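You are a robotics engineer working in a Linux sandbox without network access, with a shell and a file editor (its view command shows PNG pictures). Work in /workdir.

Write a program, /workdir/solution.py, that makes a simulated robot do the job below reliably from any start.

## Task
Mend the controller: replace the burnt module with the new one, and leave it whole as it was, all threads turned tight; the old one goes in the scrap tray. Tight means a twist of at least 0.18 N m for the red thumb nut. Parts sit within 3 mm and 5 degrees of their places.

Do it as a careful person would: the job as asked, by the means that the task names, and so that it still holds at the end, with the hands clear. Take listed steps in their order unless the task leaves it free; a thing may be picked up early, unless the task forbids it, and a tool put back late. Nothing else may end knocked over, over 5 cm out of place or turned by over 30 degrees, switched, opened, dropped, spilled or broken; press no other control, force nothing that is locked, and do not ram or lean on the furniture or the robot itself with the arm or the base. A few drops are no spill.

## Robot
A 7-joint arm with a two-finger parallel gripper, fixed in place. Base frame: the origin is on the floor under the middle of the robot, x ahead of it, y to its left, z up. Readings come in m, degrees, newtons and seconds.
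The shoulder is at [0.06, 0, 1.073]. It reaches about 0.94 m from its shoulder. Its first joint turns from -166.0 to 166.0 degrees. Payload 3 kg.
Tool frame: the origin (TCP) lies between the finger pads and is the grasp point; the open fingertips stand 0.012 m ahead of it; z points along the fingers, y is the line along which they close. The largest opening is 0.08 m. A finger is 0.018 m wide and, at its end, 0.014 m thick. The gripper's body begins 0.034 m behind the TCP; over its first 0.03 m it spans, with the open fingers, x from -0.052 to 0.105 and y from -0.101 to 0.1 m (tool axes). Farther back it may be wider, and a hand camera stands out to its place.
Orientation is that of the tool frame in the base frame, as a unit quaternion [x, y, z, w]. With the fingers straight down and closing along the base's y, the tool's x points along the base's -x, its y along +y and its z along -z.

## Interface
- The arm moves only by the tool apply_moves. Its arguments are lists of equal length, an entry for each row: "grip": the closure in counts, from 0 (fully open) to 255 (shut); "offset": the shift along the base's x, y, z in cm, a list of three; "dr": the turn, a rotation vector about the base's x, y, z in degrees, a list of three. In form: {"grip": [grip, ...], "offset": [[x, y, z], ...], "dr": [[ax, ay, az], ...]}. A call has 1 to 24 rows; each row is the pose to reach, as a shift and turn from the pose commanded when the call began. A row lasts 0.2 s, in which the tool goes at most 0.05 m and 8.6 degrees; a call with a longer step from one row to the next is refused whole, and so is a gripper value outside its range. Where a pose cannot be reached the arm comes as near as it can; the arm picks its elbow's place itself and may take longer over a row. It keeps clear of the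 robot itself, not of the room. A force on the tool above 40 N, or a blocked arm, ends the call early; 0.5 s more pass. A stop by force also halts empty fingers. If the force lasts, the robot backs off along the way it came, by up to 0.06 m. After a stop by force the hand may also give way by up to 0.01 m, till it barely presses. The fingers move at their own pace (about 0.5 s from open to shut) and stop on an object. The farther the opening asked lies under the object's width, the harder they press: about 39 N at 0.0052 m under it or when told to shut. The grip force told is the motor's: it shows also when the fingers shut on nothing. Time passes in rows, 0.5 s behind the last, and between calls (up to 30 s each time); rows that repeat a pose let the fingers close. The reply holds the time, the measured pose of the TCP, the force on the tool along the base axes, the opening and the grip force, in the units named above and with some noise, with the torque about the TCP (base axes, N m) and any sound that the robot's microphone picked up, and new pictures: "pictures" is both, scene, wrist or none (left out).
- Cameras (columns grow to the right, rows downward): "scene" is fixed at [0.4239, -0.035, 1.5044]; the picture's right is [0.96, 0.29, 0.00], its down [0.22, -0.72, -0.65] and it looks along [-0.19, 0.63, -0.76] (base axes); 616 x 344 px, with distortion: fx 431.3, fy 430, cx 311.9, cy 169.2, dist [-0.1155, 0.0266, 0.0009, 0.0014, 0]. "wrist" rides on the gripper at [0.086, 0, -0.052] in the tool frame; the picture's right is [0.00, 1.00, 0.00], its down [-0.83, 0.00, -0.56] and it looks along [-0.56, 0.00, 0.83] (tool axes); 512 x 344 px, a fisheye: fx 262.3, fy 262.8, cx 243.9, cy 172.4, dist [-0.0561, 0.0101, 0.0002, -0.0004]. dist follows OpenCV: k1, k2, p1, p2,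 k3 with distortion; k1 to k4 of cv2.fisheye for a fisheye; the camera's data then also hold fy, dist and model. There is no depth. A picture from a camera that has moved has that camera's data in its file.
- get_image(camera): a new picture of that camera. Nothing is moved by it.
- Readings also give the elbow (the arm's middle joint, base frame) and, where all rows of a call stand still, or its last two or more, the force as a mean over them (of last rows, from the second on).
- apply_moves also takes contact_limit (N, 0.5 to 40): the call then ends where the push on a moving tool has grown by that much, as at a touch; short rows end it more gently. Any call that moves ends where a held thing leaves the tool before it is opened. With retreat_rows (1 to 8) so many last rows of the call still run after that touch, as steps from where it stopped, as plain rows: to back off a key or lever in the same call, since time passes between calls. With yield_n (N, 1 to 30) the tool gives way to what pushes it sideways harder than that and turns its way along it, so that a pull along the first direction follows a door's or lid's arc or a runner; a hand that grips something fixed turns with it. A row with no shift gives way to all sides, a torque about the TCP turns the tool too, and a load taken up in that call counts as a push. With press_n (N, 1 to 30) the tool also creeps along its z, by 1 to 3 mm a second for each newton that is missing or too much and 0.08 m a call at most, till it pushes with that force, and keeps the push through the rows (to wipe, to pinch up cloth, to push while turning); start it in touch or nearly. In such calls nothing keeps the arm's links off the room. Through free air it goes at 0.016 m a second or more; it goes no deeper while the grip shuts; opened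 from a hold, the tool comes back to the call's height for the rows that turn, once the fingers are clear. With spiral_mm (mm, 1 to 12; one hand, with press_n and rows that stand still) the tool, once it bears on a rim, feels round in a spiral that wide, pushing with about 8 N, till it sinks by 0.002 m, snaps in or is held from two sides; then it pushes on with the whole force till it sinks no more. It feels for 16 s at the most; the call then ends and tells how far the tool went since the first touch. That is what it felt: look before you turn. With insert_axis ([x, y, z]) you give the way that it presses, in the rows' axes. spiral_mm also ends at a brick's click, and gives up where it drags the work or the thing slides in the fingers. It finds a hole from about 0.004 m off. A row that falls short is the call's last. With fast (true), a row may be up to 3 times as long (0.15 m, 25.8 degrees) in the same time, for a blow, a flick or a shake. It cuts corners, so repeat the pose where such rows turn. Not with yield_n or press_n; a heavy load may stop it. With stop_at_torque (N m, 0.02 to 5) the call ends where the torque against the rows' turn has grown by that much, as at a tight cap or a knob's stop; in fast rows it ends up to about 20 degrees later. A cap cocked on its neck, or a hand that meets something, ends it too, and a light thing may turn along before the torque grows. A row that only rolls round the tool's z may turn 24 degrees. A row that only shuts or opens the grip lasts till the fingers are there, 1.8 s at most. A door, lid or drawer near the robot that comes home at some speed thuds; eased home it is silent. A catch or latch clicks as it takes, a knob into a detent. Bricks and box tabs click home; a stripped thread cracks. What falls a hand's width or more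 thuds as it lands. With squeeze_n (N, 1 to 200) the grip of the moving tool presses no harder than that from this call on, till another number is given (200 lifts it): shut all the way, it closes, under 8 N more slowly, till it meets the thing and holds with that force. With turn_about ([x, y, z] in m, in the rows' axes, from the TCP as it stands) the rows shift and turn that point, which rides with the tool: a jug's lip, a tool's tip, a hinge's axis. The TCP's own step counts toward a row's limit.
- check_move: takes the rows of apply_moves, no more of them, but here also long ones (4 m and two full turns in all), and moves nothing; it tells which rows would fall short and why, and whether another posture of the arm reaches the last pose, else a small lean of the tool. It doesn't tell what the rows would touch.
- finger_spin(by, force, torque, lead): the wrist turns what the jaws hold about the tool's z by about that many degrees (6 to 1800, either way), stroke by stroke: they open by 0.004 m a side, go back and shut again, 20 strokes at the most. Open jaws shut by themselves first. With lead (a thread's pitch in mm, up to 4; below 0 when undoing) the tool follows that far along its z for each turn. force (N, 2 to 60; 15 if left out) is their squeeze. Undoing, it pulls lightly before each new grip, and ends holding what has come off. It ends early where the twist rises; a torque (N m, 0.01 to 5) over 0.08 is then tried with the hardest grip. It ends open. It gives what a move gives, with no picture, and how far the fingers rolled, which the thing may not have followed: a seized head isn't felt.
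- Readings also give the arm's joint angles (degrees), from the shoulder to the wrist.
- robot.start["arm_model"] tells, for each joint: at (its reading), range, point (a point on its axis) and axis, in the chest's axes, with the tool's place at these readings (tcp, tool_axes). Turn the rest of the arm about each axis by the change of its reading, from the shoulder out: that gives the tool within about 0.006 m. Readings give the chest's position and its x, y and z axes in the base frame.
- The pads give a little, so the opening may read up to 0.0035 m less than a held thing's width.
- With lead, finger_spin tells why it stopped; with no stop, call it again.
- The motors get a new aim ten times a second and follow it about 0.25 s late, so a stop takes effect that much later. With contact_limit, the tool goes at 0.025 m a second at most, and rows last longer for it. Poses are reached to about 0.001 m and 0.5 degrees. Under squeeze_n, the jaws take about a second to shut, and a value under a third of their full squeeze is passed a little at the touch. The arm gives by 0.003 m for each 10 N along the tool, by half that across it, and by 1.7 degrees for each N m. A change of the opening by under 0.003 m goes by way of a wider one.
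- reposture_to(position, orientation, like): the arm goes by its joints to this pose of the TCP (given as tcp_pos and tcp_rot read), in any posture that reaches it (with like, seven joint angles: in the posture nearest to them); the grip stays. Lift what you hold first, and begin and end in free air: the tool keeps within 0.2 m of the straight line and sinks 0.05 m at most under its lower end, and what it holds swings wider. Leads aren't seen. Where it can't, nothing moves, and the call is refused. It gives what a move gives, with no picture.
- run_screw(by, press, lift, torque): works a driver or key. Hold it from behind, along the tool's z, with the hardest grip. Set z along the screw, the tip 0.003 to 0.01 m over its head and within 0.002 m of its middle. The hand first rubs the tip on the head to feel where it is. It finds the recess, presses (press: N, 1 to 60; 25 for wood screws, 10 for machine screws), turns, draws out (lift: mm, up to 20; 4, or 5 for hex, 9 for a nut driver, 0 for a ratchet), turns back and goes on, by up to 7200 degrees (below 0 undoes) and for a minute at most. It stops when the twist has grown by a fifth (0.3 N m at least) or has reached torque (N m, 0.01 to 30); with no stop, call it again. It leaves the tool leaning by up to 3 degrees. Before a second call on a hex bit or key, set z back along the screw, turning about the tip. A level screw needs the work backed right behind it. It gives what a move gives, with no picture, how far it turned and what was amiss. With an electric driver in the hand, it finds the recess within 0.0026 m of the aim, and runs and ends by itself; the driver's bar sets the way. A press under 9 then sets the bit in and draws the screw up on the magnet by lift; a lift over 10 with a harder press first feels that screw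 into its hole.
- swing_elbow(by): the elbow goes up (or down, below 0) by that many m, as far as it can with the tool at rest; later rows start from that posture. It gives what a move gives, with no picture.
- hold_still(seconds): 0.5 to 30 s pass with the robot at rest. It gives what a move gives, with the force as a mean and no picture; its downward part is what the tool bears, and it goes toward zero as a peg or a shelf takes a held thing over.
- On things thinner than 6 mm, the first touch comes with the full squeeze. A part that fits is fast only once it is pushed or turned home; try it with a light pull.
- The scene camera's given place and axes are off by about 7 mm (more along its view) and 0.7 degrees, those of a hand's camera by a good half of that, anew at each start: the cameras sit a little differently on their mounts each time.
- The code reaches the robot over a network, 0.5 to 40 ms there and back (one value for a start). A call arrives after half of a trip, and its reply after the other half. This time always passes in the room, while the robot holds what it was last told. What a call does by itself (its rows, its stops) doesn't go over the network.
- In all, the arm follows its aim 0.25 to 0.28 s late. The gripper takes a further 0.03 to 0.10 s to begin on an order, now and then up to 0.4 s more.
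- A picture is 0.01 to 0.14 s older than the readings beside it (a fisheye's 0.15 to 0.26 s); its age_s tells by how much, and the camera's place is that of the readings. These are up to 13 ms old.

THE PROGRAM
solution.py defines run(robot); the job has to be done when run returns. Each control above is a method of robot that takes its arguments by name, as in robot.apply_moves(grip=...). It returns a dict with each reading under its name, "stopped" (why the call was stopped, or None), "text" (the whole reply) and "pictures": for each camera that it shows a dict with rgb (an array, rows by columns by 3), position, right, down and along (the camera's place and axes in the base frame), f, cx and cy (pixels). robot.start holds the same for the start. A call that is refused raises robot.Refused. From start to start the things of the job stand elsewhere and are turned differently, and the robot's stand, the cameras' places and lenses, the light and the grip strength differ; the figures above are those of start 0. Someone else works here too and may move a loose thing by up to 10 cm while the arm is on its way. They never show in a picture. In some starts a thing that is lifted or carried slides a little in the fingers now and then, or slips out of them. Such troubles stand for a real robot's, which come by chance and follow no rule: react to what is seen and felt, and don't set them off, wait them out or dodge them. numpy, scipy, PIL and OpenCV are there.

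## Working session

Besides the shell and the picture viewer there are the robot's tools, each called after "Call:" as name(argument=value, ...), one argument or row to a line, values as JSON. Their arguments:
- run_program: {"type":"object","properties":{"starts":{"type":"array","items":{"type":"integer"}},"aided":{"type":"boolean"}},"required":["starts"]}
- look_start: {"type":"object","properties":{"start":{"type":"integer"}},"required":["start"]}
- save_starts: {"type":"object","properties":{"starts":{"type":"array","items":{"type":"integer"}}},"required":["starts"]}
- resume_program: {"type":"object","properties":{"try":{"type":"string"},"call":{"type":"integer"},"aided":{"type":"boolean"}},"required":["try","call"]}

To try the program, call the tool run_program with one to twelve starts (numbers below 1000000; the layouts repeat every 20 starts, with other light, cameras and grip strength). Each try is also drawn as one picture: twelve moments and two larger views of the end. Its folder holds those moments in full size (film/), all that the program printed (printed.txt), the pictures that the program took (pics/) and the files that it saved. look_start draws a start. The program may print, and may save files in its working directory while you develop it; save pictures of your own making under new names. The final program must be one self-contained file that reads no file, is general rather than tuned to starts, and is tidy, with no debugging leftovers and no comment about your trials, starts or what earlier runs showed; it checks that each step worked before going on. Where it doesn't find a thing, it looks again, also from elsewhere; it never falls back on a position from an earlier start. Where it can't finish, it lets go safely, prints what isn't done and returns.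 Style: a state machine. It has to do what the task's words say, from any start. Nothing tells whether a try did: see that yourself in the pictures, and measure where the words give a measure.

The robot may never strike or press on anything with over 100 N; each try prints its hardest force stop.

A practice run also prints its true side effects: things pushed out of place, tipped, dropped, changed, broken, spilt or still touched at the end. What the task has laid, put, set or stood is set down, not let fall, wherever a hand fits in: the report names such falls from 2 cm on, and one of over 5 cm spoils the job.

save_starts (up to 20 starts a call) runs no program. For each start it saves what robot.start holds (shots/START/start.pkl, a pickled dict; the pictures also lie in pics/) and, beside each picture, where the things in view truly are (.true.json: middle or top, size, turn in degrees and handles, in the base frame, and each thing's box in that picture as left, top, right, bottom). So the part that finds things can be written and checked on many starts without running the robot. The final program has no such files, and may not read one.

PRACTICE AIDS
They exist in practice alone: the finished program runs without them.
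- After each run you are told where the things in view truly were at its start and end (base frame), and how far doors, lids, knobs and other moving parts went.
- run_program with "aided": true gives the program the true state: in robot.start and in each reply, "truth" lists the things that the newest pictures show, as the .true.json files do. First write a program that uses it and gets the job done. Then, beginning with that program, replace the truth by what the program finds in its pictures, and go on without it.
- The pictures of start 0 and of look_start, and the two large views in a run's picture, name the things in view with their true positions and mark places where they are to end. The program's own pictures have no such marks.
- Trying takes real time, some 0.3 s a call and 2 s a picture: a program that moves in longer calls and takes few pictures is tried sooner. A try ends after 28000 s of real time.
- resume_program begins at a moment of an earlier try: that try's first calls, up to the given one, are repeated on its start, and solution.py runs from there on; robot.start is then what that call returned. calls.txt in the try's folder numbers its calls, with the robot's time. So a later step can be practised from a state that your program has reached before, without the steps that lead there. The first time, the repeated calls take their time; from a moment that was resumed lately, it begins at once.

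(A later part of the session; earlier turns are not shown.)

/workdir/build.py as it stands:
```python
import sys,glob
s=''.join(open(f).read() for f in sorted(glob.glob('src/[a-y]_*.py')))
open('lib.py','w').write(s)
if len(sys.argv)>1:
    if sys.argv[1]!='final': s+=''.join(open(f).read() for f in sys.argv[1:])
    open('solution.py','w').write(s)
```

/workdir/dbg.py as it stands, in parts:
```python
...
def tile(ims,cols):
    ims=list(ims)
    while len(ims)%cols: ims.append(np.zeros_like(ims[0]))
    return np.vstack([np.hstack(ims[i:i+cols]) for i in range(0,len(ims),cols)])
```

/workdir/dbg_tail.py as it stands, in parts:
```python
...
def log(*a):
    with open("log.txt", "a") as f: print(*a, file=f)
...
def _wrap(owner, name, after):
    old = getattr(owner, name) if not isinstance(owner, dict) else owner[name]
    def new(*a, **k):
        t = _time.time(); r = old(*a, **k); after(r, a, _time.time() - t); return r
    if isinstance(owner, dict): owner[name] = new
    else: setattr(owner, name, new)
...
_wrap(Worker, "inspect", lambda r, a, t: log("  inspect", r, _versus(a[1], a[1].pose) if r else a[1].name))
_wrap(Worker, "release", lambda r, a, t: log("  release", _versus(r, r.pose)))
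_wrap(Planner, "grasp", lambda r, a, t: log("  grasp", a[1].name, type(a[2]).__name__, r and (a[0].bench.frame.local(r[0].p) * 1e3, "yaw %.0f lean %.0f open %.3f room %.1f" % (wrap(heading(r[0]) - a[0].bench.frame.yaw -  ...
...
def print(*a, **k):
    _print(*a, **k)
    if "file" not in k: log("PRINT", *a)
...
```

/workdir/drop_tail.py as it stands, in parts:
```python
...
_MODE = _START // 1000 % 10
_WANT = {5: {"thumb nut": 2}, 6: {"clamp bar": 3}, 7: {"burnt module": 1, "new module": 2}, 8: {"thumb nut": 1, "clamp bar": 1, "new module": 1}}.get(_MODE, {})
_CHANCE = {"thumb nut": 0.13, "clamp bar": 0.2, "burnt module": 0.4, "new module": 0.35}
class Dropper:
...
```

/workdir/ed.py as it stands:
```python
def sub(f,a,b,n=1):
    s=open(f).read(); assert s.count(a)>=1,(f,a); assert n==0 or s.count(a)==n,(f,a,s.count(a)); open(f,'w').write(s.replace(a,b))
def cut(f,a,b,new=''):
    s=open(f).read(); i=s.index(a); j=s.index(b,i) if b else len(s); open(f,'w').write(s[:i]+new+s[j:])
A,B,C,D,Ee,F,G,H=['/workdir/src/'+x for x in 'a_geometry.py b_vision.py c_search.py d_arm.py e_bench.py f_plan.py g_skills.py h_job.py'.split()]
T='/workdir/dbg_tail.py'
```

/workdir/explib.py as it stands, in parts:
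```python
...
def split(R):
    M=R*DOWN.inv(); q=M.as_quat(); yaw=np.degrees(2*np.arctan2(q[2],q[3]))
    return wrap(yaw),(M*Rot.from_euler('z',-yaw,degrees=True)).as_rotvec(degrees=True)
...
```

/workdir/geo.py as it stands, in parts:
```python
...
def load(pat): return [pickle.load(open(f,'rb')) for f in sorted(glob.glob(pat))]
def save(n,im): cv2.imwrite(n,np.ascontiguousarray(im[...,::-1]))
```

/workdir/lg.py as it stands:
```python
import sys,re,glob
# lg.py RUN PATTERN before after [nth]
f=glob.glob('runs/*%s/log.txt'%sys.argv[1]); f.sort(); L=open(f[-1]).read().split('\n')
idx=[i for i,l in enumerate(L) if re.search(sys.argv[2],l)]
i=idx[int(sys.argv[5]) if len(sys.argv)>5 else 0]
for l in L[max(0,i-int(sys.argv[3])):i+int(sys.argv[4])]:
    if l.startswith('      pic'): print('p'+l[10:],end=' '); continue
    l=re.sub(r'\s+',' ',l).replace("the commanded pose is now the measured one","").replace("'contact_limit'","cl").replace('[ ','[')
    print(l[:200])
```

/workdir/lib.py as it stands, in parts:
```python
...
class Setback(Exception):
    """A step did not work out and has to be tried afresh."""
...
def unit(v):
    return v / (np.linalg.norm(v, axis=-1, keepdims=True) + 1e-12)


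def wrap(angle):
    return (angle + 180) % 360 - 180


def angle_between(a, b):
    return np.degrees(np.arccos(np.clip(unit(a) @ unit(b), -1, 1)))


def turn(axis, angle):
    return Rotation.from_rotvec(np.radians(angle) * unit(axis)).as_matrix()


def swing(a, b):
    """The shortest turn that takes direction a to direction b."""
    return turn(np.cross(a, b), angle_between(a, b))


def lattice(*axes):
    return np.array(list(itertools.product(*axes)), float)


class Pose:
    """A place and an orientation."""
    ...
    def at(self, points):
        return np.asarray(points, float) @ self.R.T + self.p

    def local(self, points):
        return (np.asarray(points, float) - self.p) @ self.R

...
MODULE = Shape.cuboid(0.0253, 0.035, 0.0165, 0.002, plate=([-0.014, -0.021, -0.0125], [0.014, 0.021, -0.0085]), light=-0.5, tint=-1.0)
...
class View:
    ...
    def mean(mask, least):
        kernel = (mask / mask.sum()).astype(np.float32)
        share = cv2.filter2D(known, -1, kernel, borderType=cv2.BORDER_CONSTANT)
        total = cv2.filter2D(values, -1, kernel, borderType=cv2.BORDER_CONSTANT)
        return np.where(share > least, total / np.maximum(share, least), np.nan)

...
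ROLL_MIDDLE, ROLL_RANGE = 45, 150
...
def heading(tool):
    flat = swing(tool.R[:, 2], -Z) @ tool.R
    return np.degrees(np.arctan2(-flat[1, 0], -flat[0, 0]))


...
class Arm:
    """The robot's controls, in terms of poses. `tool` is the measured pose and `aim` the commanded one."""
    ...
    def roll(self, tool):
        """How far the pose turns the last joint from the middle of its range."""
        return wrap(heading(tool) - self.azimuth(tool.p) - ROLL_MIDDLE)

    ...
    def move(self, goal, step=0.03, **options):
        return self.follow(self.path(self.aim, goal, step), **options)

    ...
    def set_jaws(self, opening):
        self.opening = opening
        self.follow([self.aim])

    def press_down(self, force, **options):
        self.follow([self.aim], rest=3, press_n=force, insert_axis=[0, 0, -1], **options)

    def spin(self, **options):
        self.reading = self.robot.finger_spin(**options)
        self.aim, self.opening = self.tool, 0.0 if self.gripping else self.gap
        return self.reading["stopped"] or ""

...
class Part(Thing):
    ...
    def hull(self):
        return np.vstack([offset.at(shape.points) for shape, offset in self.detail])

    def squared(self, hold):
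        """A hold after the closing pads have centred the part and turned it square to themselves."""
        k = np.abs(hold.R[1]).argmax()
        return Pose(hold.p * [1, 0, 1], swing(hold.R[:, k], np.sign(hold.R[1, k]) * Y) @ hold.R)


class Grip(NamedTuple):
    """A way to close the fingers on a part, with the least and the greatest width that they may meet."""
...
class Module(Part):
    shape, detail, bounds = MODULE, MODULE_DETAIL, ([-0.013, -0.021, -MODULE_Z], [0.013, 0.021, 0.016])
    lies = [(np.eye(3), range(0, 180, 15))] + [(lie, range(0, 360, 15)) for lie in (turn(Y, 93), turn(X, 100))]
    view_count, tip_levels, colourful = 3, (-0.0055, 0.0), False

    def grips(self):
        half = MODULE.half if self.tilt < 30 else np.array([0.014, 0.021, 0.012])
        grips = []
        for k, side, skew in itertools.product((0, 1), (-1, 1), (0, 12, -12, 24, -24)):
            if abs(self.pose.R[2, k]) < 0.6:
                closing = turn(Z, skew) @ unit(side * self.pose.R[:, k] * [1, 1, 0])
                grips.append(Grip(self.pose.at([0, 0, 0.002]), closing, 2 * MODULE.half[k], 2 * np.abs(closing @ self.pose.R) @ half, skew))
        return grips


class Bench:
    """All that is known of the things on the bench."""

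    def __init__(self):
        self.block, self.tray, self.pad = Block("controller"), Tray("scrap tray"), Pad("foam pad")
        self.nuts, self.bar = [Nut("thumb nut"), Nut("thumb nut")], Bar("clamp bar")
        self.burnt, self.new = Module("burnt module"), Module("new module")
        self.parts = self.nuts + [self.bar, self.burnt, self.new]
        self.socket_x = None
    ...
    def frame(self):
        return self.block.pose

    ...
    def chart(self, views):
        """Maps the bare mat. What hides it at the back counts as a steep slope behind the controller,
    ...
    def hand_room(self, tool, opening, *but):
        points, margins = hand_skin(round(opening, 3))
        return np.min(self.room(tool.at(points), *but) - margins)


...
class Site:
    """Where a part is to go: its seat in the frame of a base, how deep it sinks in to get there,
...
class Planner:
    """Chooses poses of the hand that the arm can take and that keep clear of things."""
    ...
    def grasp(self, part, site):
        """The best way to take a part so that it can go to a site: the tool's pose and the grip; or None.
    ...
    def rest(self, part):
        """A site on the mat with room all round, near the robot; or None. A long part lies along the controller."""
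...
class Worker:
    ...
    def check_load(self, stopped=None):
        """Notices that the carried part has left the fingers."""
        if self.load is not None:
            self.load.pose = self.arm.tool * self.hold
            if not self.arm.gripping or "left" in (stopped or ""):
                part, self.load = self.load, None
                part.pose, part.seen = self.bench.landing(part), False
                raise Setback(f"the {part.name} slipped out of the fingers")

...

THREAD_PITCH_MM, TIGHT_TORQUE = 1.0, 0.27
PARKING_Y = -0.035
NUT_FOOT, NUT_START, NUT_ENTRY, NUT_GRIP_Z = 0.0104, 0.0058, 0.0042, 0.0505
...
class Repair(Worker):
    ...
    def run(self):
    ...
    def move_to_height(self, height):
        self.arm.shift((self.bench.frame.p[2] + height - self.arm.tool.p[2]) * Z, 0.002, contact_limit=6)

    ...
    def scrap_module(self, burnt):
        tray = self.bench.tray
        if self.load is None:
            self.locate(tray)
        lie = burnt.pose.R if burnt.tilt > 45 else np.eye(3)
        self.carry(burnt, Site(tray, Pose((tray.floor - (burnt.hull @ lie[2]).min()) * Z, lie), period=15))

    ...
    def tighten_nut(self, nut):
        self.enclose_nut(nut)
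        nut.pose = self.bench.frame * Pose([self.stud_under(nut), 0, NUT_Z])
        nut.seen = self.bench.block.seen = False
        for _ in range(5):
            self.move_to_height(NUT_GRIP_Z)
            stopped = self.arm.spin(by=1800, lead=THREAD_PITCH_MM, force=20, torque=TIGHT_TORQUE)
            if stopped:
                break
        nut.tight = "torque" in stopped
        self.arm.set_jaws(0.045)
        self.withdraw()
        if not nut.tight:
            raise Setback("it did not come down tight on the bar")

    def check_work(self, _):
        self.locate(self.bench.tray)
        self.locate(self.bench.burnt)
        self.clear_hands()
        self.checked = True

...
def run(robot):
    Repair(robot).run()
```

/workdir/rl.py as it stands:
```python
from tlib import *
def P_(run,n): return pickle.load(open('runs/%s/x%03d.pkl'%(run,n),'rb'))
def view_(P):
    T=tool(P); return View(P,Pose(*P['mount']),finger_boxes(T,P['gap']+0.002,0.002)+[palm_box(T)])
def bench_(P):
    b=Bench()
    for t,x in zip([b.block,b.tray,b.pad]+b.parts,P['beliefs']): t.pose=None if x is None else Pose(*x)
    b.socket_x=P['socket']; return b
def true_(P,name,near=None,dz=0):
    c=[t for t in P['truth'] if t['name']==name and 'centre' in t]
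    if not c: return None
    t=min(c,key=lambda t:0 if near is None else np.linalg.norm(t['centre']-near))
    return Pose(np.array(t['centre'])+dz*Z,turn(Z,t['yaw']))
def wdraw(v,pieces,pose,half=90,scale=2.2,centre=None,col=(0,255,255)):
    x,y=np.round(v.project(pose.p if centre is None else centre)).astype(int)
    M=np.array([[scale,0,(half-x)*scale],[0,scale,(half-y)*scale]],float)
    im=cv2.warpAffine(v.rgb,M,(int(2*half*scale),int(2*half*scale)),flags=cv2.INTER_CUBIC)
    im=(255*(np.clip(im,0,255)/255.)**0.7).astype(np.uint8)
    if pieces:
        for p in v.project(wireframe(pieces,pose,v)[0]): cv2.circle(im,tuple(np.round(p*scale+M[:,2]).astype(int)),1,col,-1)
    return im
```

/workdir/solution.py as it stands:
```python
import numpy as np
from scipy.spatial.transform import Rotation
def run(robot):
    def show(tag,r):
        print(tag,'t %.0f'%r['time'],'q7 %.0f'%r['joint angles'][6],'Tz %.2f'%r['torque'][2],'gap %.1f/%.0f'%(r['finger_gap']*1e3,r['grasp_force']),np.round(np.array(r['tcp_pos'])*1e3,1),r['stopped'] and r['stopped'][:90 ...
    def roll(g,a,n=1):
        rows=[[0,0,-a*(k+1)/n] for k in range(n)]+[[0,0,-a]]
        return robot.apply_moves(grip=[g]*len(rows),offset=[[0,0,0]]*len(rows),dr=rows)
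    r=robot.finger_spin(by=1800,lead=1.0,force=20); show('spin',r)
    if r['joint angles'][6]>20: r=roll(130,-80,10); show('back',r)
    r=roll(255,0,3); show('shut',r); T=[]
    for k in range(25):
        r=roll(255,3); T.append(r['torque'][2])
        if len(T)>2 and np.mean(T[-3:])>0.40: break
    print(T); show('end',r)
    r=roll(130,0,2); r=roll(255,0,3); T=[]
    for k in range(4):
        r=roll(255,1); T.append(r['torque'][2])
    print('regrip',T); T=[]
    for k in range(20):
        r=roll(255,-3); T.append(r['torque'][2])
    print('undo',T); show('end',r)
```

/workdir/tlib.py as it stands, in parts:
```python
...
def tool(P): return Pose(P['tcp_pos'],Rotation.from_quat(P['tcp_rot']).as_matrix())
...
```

```bash
cd /workdir && cat > /tmp/e3.py <<'EOF'
from ed import *
sub(D,'''    def press_down(self''','''    def twist(self, angle):
        """Rolls the tool round its own axis. Gives the torque that then resists a clockwise roll."""
        self.move(Pose(self.aim.p, self.aim.R @ turn(Z, angle)))
        return -np.array(self.reading["torque"]) @ self.tool.R[:, 2]

    def press_down(self''')
sub(H,'THREAD_PITCH_MM, TIGHT_TORQUE = 1.0, 0.27\n','THREAD_PITCH_MM = 1.0\nLEAST_TWIST, AMPLE_TWIST = 0.22, 0.30\n')
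cut(H,'        for _ in range(5):\n            self.move_to_height(NUT_GRIP_Z)','        self.arm.set_jaws(0.045)','''        for attempt in range(5):
            self.move_to_height(NUT_GRIP_Z)
            stopped = self.arm.spin(by=1800, lead=THREAD_PITCH_MM, force=20)
            nut.tight = (bool(stopped) or attempt >= 2) and self.wrench() >= LEAST_TWIST
            if nut.tight:
                break
''')
sub(H,'''    def check_work(self, _):''','''    def wrench(self):
        """Turns a nut on by small steps with the hardest grip. Gives the greatest twist that it bore, in N m."""
        if self.arm.roll(self.arm.tool) < 80 - ROLL_RANGE:
            self.arm.twist(-80)
        self.arm.set_jaws(0.0)
        twists, borne = [0.0, 0.0], 0.0
        while borne < AMPLE_TWIST and len(twists) < 22:
            twists.append(self.arm.twist(3))
            borne = max(borne, np.mean(twists[-3:]))
        self.arm.set_jaws(0.040)
        return borne

    def check_work(self, _):''')
sub(G,'''                raise Setback(f"the {part.name} slipped''','''                self.arm.set_jaws(0.02)
                raise Setback(f"the {part.name} slipped''')
sub(T,'_wrap(Worker, "release"','_wrap(Repair, "wrench", lambda r, a, t: log("  wrench %.2f" % r))\n_wrap(Worker, "release"')
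EOF
python /tmp/e3.py && python build.py && python lg.py 013_start7003 "^DROP" 3 36 | grep -v "recognise 0.[0-4]"; ls runs/013_start7003/x*.pkl | tail -1; sed -n 1,30p tlib.py
```

```text
p50  in hand 0.56 shift [-1.3 0. 0.3] pitch -0.0 burnt module at [-0.2 0.9 36.8] yaw 1.0 tilt 1.2 ERR [-0. 0.6 0.1] dyaw 0.1 true tilt 0
 hold [0.3 -0. 8.4] burnt module at [-0.7 -0.1 36.6] yaw 1.0 tilt 0.5 ERR [-0.5 -0.4 -0.2] dyaw 0.1 true tilt 0
DROP burnt module [28.6 -4.2 94.9]
 apply t=570 [28.6 -4.2 94.9] yaw 5.5 lean 0.3 F [0.3, -0.1, 0.1] gap 0.1/33 q7 7 
PRINT Could not put the burnt module in the scrap tray this time: the burnt module slipped out of the fingers.
STATE t=570 SURVEY_BENCH None
 apply t=572 [169.5 -152.9 175. ] yaw -0.1 lean 4.3 F [0.1, -0.1, 0.1] gap 0.1/33 q7 -15 
p51  apply t=575 [-0.3 -52.6 174.7] yaw -0.1 lean 4.3 F [-0.3, 0.1, 0.1] gap 0.1/33 q7 10 
p52  apply t=577 [-169.8 -152.7 174.7] yaw -0.1 lean 4.3 F [-1.1, -0.1, -0.6] gap 0.1/33 q7 26 
p53  refit 0.91 [230.3 100.3 0.2] [0.1 0.3 0. ] 0.10
 recognise 0.89 scrap tray at [205.9 -29.2 -33.1] yaw 166.7 tilt 0.0 (3 views, 0.0s)
 recognise 0.76 foam pad at [-181.2 -122.2 -38.7] yaw 60.5 tilt 0.0 ERR [-0.2 -0.5 -0.5] dyaw 89.6 true tilt 0 (3 views, 0.2s)
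STATE t=577 FIND_THING burnt module
 apply t=584 [29. -5.1 130.6] yaw -80.0 lean 0.2 F [-0.4, 0.2, -0.7] gap 0.1/32 q7 89 
p54  apply t=587 [28.8 -4.3 130.5] yaw -0.2 lean 0.2 F [0.5, -0.7, -0.1] gap 0.1/32 q7 14 
p55  apply t=590 [29.3 -5.1 131.1] yaw 79.9 lean 0.1 F [0.1, -0.3, -0.3] gap 0.1/33 q7 -61 
p56  refit 0.95 [230.3 100.3 0.2] [-0.3 -0.2 -0.1] -0.07
 inspect False burnt module
 apply t=595 [170.8 -153.3 173.9] yaw -0.2 lean 4.2 F [-0.7, 0.3, 0.4] gap 0.1/33 q7 -18 
p57  apply t=597 [-0.5 -53.1 174.9] yaw -0.2 lean 4.2 F [0.6, 0.1, 0.1] gap 0.1/33 q7 14 
p58 
runs/013_start7003/x125.pkl
from lib import *
from geo import load,save
from dbg import tile
import pickle,time
from types import SimpleNamespace as NS
np.set_printoptions(precision=2,suppress=True,linewidth=220)
def tool(P): return Pose(P['tcp_pos'],Rotation.from_quat(P['tcp_rot']).as_matrix())
def fingers(T,gap):
    out=[]
    for s in(-1,1):
        h=gap/2
        out+=[Box(T,[-.010,s*h,-.012],[.010,s*(h+.016),.013]),Box(T,[-.012,s*(h+.004),-.024],[.012,s*(h+.028),-.008]),Box(T,[-.014,s*(h+.010),-.036],[.014,s*(h+.044),-.020])]
    return out+[Box(T,[-.032,-.101,-.1],[.032,.101,-.034])]
def draw(v,shape,pose,scr=(),half=70,scale=3,centre=None):
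    x,y=np.round(v.project(pose.p if centre is None else centre)).astype(int)
    M=np.array([[scale,0,(half-x)*scale],[0,scale,(half-y)*scale]],float)
    im=cv2.warpAffine(v.rgb,M,(int(2*half*scale),int(2*half*scale)),flags=cv2.INTER_CUBIC)
    im=(255*(np.clip(im,0,255)/255.)**0.7).astype(np.uint8)
    pts,px,_=v.outline(shape,pose,scr); e,pl,_=v.edges(shape,pose,scr,2)
    s=e-v.camera.p; ok=e[np.abs(np.sum(pl*unit(s),1))*v.focal[0]<1] if len(e) else e
    for p in px: cv2.circle(im,tuple(np.round(p*scale+M[:,2]).astype(int)),1,(255,0,255),-1)
    for p in v.project(ok): cv2.circle(im,tuple(np.round(p*scale+M[:,2]).astype(int)),1,(0,255,255),-1)
    return im
def rounded(x,y,r,n=4):
    pts=[]
    for k,(sx,sy) in enumerate([(1,1),(-1,1),(-1,-1),(1,-1)]):
        for a in np.radians(90*k+np.linspace(0,90,n)): pts.append([sx*(x/2-r)+r*np.cos(a),sy*(y/2-r)+r*np.sin(a)])
    return np.array(pts)
```

```bash
cd /workdir && python lg.py 013_start7003 "^DROP" 0 110 | grep -v "apply" | tail -32 | cut -c1-170; cat > /tmp/v1.py <<'EOF'
from rl import *
ims=[]
for n in (54,55,56,60,61,62):
    P=P_('013_start7003',n); v=view_(P); t=true_(P,'burnt module')
    ims.append(wdraw(v,None,t,half=70,scale=2.4))
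print([t for t in P['truth'] if 'burnt' in t['name']])
save('v/a.png',tile(ims,3))
EOF
PYTHONPATH=. python /tmp/v1.py
```

```text
 recognise 0.34 burnt module at [-350.7 -2.1 -32.4] yaw 159.3 tilt 171.8 ERR [-346.5 -3.5 -49.4] dyaw -38.6 true tilt 109 (6 views, 3.4s)
p62  refit 0.93 [230.3 100.3 0.2] [0.1 -0.1 -0.1] -0.07
 recognise 0.77 burnt module at [-1. 2.3 16.7] yaw 23.2 tilt 105.4 ERR [1.4 -0. 1.2] dyaw -174.7 true tilt 109 (3 views, 1.0s)
 inspect True burnt module at [-1. 2.3 16.7] yaw 23.2 tilt 105.4 ERR [1.4 -0. 1.2] dyaw -174.7 true tilt 109
STATE t=616 SCRAP_MODULE burnt module
p64  recognise 0.70 scrap tray at [205.9 -29. -32.8] yaw 166.7 tilt 0.0 ERR [1.6 -1.5 -0.8] dyaw -0.2 true tilt 0 (2 views, 0.2s)
 inspect True scrap tray at [205.9 -29. -32.8] yaw 166.7 tilt 0.0 ERR [1.6 -1.5 -0.8] dyaw -0.2 true tilt 0
p67  refit 0.95 [230.3 100.3 0.2] [0. 0.1 -0. ] 0.08
 recognise 1.05 burnt module at [-1. 2.4 16.6] yaw 21.2 tilt 106.7 ERR [1.5 0.1 1. ] dyaw -176.7 true tilt 109 (3 views, 0.2s)
 inspect True burnt module at [-1. 2.4 16.6] yaw 21.2 tilt 106.7 ERR [1.5 0.1 1. ] dyaw -176.7 true tilt 109
 grasp burnt module Site None 1.3s
p70  grasp burnt module Rest None 3.2s
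PRINT Could not put the burnt module in the scrap tray this time: there is no room to grip the burnt module.
STATE t=642 SURVEY_BENCH None
p73  refit 0.94 [230.3 100.3 0.2] [0.1 -0.1 0. ] 0.07
 recognise 0.92 scrap tray at [205.9 -29.1 -33.1] yaw 166.6 tilt 0.0 (3 views, 0.0s)
 recognise 0.22 scrap tray at [-386.9 -31.2 -32.7] yaw -87.6 tilt 0.0 (3 views, 0.3s)
 recognise 0.29 scrap tray at [-435.6 -28.3 -32.7] yaw 86.9 tilt 0.0 (3 views, 0.4s)
 recognise 0.77 foam pad at [-181.3 -122.3 -38.7] yaw 60.4 tilt 0.0 ERR [-0.4 -0.8 -0.7] dyaw 89.6 true tilt 0 (3 views, 0.2s)
 recognise 0.26 foam pad at [-402.9 329.7 -38.9] yaw 148.0 tilt 0.0 ERR [-222. 451.1 -0.9] dyaw 177.2 true tilt 0 (3 views, 0.2s)
 recognise 0.35 foam pad at [-188.1 -258.7 -39. ] yaw -179.8 tilt 0.0 ERR [-7.2 -137.3 -1. ] dyaw -150.6 true tilt 0 (3 views, 0.2s)
 recognise 0.40 foam pad at [160.3 -260.1 -39. ] yaw -179.7 tilt 0.0 ERR [341.2 -138.6 -1. ] dyaw -150.5 true tilt 0 (3 views, 0.2s)
 recognise 0.30 foam pad at [209.6 -260.2 -39. ] yaw 90.3 tilt 0.0 ERR [390.5 -138.7 -1. ] dyaw 119.5 true tilt 0 (3 views, 0.2s)
 recognise 0.20 foam pad at [108.8 -7.3 -39. ] yaw 110.6 tilt 0.0 ERR [289.7 114.1 -1. ] dyaw 139.8 true tilt 0 (3 views, 0.2s)
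 recognise 0.35 foam pad at [84. 228. -39.] yaw -173.5 tilt 0.0 ERR [264.9 349.4 -0.9] dyaw -144.3 true tilt 0 (3 views, 0.2s)
 recognise 0.47 foam pad at [-153.9 -258.9 -39. ] yaw 179.5 tilt 0.0 ERR [27. -137.5 -1. ] dyaw -151.3 true tilt 0 (3 views, 0.2s)
STATE t=653 SCRAP_MODULE burnt module
p75  recognise 0.71 scrap tray at [205.3 -29.6 -33. ] yaw 166.6 tilt 0.0 ERR [1.2 -1.6 -0.9] dyaw -0.2 true tilt 0 (2 views, 0.2s)
 inspect True scrap tray at [205.3 -29.6 -33. ] yaw 166.6 tilt 0.0 ERR [1.2 -1.6 -0.9] dyaw -0.2 true tilt 0
p78  refit 0.97 [230.3 100.3 0.2] [-0. 0. -0.1] -0.06
 recognise 1.01 burnt module at [-1. 2.3 16.7] yaw 21.6 tilt 105.9 ERR [1.5 0.1 1.1] dyaw -176.3 true tilt 109 (3 views, 0.4s)
 inspect True burnt module at [-1. 2.3 16.7] yaw 21.6 tilt 105.9 ERR [1.5 0.1 1.1] dyaw -176.3 true tilt 109Traceback (most recent call last):
  File "/tmp/v1.py", line 1, in <module>
    from rl import *
  File "/workdir/rl.py", line 1, in <module>
    from tlib import *
  File "/workdir/tlib.py", line 1, in <module>
    from lib import *
  File "/workdir/lib.py", line 11, in <module>
    import cv2
ModuleNotFoundError: No module named 'cv2'
```

View /workdir/v/a.png

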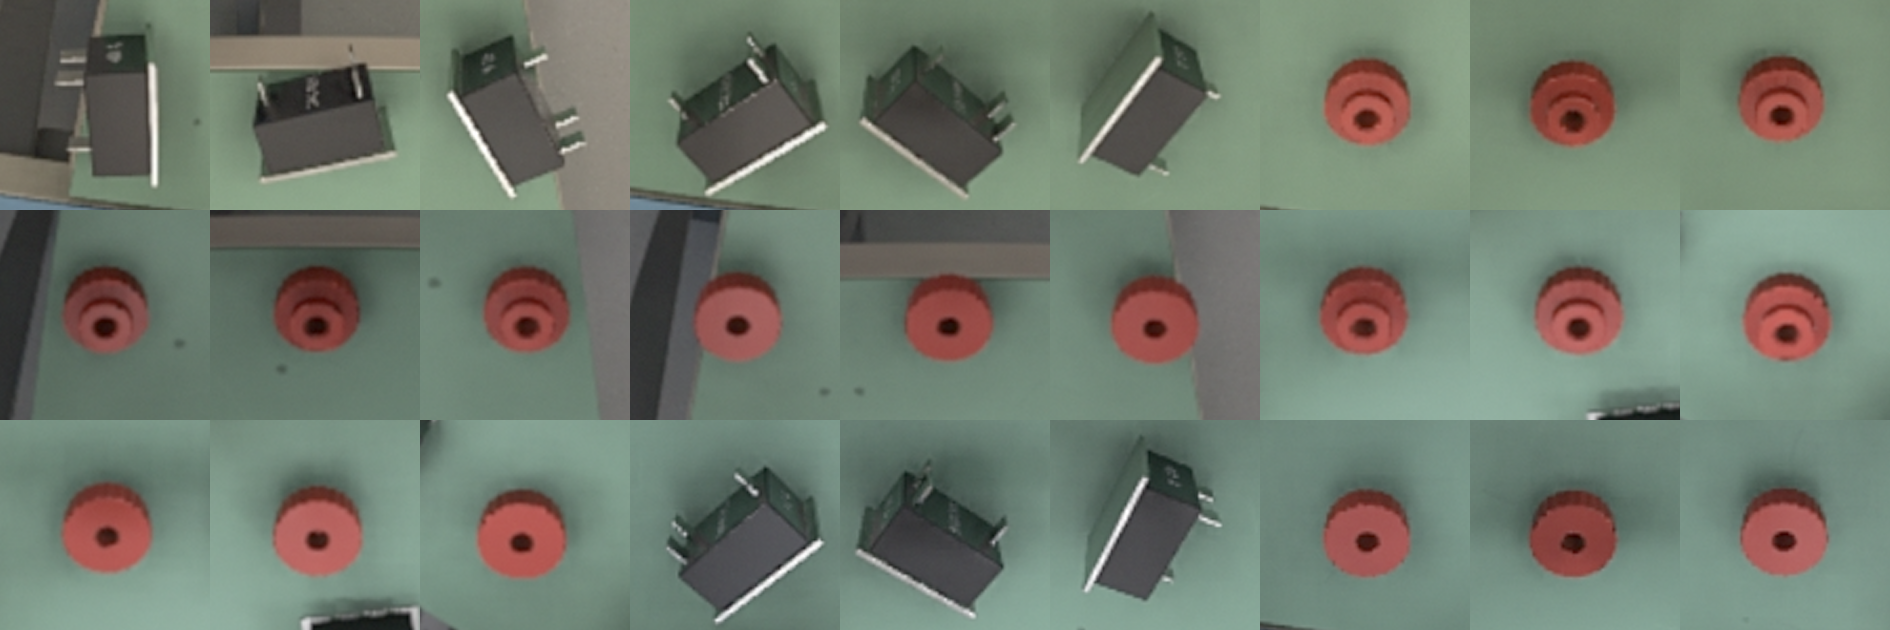

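```bash
cd /workdir && cp /tmp/v1.py y1.py && python y1.py
```

```text
[{'name': 'burnt module', 'centre': [0.425, 0.459, 0.799], 'size': [0.028, 0.042, 0.028], 'yaw': 153.0, 'tilt': 109, 'foot_top_z': [0.781, 0.817]}]
```

View /workdir/v/a.png

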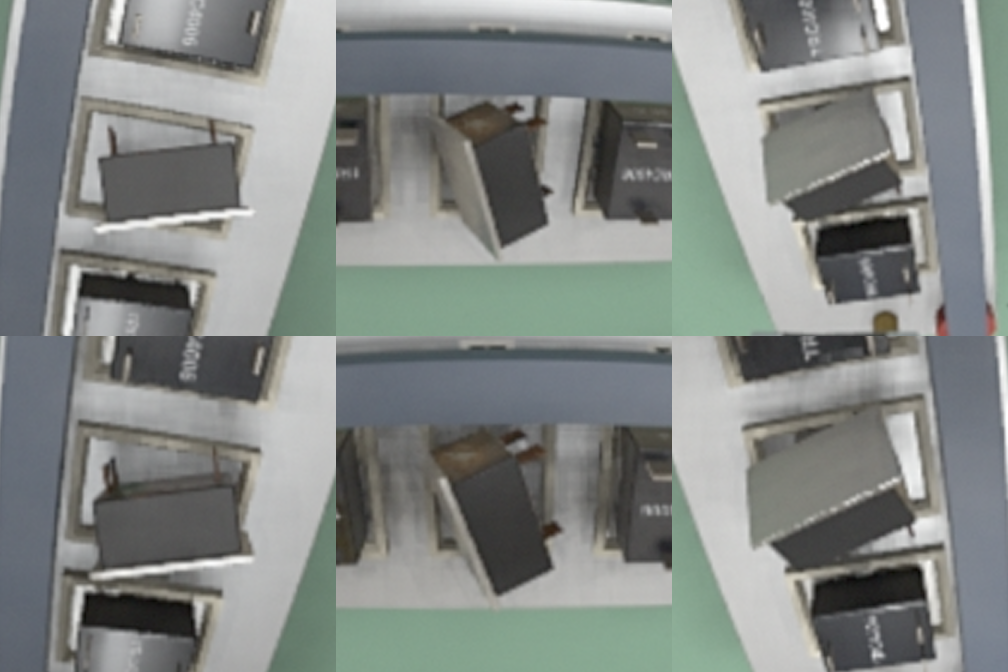

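```bash
cd /workdir && cat > /tmp/e4.py <<'EOF'
from ed import *
cut(Ee,'    view_count, tip_levels, colourful = 3','class Bench:','''    view_count, colourful = 3, False

    @property
    def tip_levels(self):
        return (-0.0055, 0.0) if self.tilt < 60 else (-0.0055, 0.0, 0.005)

    def grips(self):
        """Across its body; and if it lies on its long side, also from its plate to its top, between the tabs."""
        upright = self.tilt < 30
        half = MODULE.half if upright else np.array([0.014, 0.021, 0.0105])
        ways = [(k, 2 * MODULE.half[k], 0.002 if upright else 0.004) for k in (0, 1) if abs(self.pose.R[2, k]) < 0.6]
        ways += [(2, 0.0202, -0.0018)] * (abs(self.pose.R[2, 0]) > 0.8)
        grips = []
        for (k, width, z), side, skew in itertools.product(ways, (-1, 1), (0, 12, -12, 24, -24)):
            closing = turn(Z, skew) @ unit(side * self.pose.R[:, k] * [1, 1, 0])
            grips.append(Grip(self.pose.at(z * Z), closing, width, 2 * np.abs(closing @ self.pose.R) @ half, skew))
        return grips


''')
sub(Ee,'''(2, 0.0202, -0.0018)] * (abs(self.pose.R[2, 0]) > 0.8)''','''(2, 0.0202, -0.0018)] if abs(self.pose.R[2, 0]) > 0.8 else []''')
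sub(A,'''def lattice(*axes):''','''def squared_to(R, direction):
    """The orientation turned so that its axis nearest to the direction lies along it."""
    along = direction @ R
    k = np.abs(along).argmax()
    return swing(R[:, k], np.sign(along[k]) * direction) @ R


def lattice(*axes):''')
sub(Ee,'''        k = np.abs(hold.R[1]).argmax()
        return Pose(hold.p * [1, 0, 1], swing(hold.R[:, k], np.sign(hold.R[1, k]) * Y) @ hold.R)''','''        return Pose(hold.p * [1, 0, 1], squared_to(hold.R, Y))''')
sub(H,'lie = burnt.pose.R if burnt.tilt > 45 else np.eye(3)','lie = squared_to(burnt.pose.R, Z)')
EOF
python /tmp/e4.py && python build.py && cat > pl.py <<'EOF'
from rl import *
def setup(run,n,charts):
    P=P_(run,n); b=bench_(P)
    for t in [b.block,b.tray,b.pad]+b.parts: t.seen=t.pose is not None
    b.chart([view_(P_(run,k)) for k in charts])
    st=pickle.load(open('shots/%d/start.pkl'%(int(run.split('start')[1])%20),'rb'))
    arm=Arm(NS(start=st)); return b,Planner(arm,b)
def showg(b,pl,part,g):
    if not g: return None
    T,gr=g; return (b.frame.local(T.p)*1e3).round(0),'yaw %.0f lean %.0f open %.1f skew %d room %.1f'%(wrap(heading(T)-b.frame.yaw-90),angle_between(T.R[:,2],-Z),gr.opening*1e3,gr.skew,1e3*b.hand_room(T,gr.opening,part))
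if __name__=='__main__':
    b,pl=setup('013_start7003',70,(68,69,70)); part=b.burnt
    lie=squared_to(part.pose.R,Z)
    for site in (Site(b.tray,Pose((b.tray.floor-(part.hull@lie[2]).min())*Z,lie),period=15),pl.rest(part)):
        t=time.time(); print(showg(b,pl,part,pl.grasp(part,site)),time.time()-t)
EOF
python pl.py; python lg.py 013_start8004 "^DROP" 0 400 | grep -E "DROP|inspect|grasp|release|STATE" | cut -c1-170 | head -60
```

```text
(array([ 1.,  3., 24.]), 'yaw 17 lean 0 open 38.4 skew 0 room 1.2') 0.31140685081481934
(array([ 1.,  3., 24.]), 'yaw 17 lean 0 open 38.4 skew 0 room 1.2') 2.3974618911743164
DROP thumb nut [97.5 -35.7 65.3]
STATE t=496 SURVEY_BENCH None
STATE t=503 FIND_THING thumb nut
 inspect True thumb nut at [97. -25.1 10.6] yaw -136.1 tilt 0.0 ERR [-0.4 0.4 -1.2] dyaw -133.4 true tilt 0
STATE t=514 PARK_NUT thumb nut
 inspect True thumb nut at [97.1 -25.3 10.6] yaw -138.5 tilt 0.0 ERR [-0.4 0.5 -1.1] dyaw -135.7 true tilt 0
 grasp thumb nut Site (array([97.1, -25.3, 15.6]), 'yaw 17 lean 0 open 0.035 room -0.3', 'skew', 0.0) 0.8s
 release thumb nut at [98.4 -35.2 10.2] yaw -149.8 tilt 0.1 ERR [0.2 -0.4 -1.5] dyaw -136.7 true tilt 0
STATE t=548 FIND_THING thumb nut
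 inspect True thumb nut at [98.4 -34.8 10.7] yaw -152.1 tilt 0.0 ERR [-0.5 -0.4 -1.1] dyaw -139.1 true tilt 0
STATE t=552 PARK_BAR clamp bar
 inspect True clamp bar at [0. 0.2 25.8] yaw 0.1 tilt 0.0 ERR [-0.8 -0. -1.1] dyaw -0.0 true tilt 0
 grasp clamp bar Site (array([-25. , 0.2, 34.3]), 'yaw -90 lean 0 open 0.026 room 2.9', 'skew', 0.0) 0.0s
DROP clamp bar [-24.4 -35.3 57.5]
STATE t=582 SURVEY_BENCH None
STATE t=590 FIND_THING clamp bar
 inspect True clamp bar at [1.4 -35.1 21. ] yaw 0.1 tilt 0.0 ERR [-0.8 -0.3 -0.9] dyaw -0.1 true tilt 0
STATE t=600 SCRAP_MODULE burnt module
 inspect True scrap tray at [68.9 -133.2 -33. ] yaw 67.6 tilt 0.0 ERR [1.1 0.2 -2. ] dyaw -179.6 true tilt 0
 inspect True burnt module at [0.2 -0.1 12.8] yaw 0.6 tilt 0.0 ERR [-0.6 -0.3 -1.1] dyaw 0.5 true tilt 0
 grasp burnt module Site (array([0.2, -0.1, 21.3]), 'yaw 1 lean 0 open 0.035 room 3.4', 'skew', 0) 0.1s
 release burnt module at [67.6 -135.9 -28.2] yaw 7.7 tilt 0.3 ERR [-0.2 0.6 -1.1] dyaw 0.7 true tilt 0
STATE t=643 FIND_THING burnt module
 inspect True burnt module at [66.9 -136.4 -28.8] yaw 7.3 tilt 0.0 ERR [-0.9 0.1 -1.6] dyaw 0.3 true tilt 0
STATE t=652 FIT_MODULE new module
 inspect True new module at [-135.9 -111.2 -21.1] yaw -173.6 tilt 0.0 ERR [-0.7 -0.5 -2. ] dyaw 0.4 true tilt 0
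 grasp new module Site None 0.9s
p73  grasp new module Rest (array([-136.2, -111.3, -12.1]), 'yaw -84 lean 3 open 0.045 room 3.2', 'skew', 0) 1.6s
DROP new module [-136.7 -110.4 34.2]
STATE t=690 SURVEY_BENCH None
STATE t=698 FIND_THING new module
 inspect True new module at [-136.2 -110.2 -20.6] yaw -173.6 tilt 0.0 ERR [-0.9 -0. -1.4] dyaw 0.4 true tilt 0
STATE t=712 FIT_MODULE new module
 inspect True new module at [-136.2 -110.3 -20.6] yaw -173.5 tilt 0.0 ERR [-0.9 -0.1 -1.5] dyaw 0.5 true tilt 0
 grasp new module Site None 0.5s
p87  grasp new module Rest (array([-136.5, -110.4, -11.7]), 'yaw -84 lean 3 open 0.045 room 3.5', 'skew', 0) 1.7s
 release new module at [-59.3 -140.1 -32.5] yaw -60.0 tilt 0.1 ERR [0.9 -0.5 -1.4] dyaw -0.0 true tilt 0
STATE t=757 FIND_THING new module
 inspect True new module at [-60.5 -140. -32.4] yaw -59.6 tilt 0.0 ERR [-0.3 -0.3 -1.2] dyaw 0.4 true tilt 0
STATE t=766 FIT_MODULE new module
 inspect True new module at [-60.6 -139.9 -32.5] yaw -59.5 tilt 0.0 ERR [-0.4 -0.2 -1.3] dyaw 0.5 true tilt 0
 grasp new module Site (array([-63.1, -141.4, -15.6]), 'yaw -60 lean 30 open 0.035 room 2.9', 'skew', 0) 0.5s
 release new module at [1. 0.7 13.7] yaw 0.4 tilt 1.8 ERR [0.2 1.7 -0.1] dyaw 0.4 true tilt 0
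STATE t=826 FIND_THING new module
 inspect True new module at [-0.1 -0.6 12.5] yaw 0.2 tilt 0.0 ERR [0. -0. -1.3] dyaw 0.1 true tilt 0
STATE t=836 LAY_BAR clamp bar
 inspect True clamp bar at [0.3 -34.7 19.6] yaw 0.0 tilt 0.0 ERR [-2. 0.4 -2.4] dyaw -0.1 true tilt 0
 grasp clamp bar Site (array([25.3, -34.7, 28.1]), 'yaw 90 lean 0 open 0.026 room 2.7', 'skew', 0.0) 0.0s
```

```bash
cd /workdir && sed -i 's/7: {"burnt module": 1, "new module": 2}/7: {"new module": 3}/; s/"new module": 0.35}/"new module": 0.38}/' drop_tail.py && python build.py dbg_tail.py drop_tail.py
```

```text
(no output)
```

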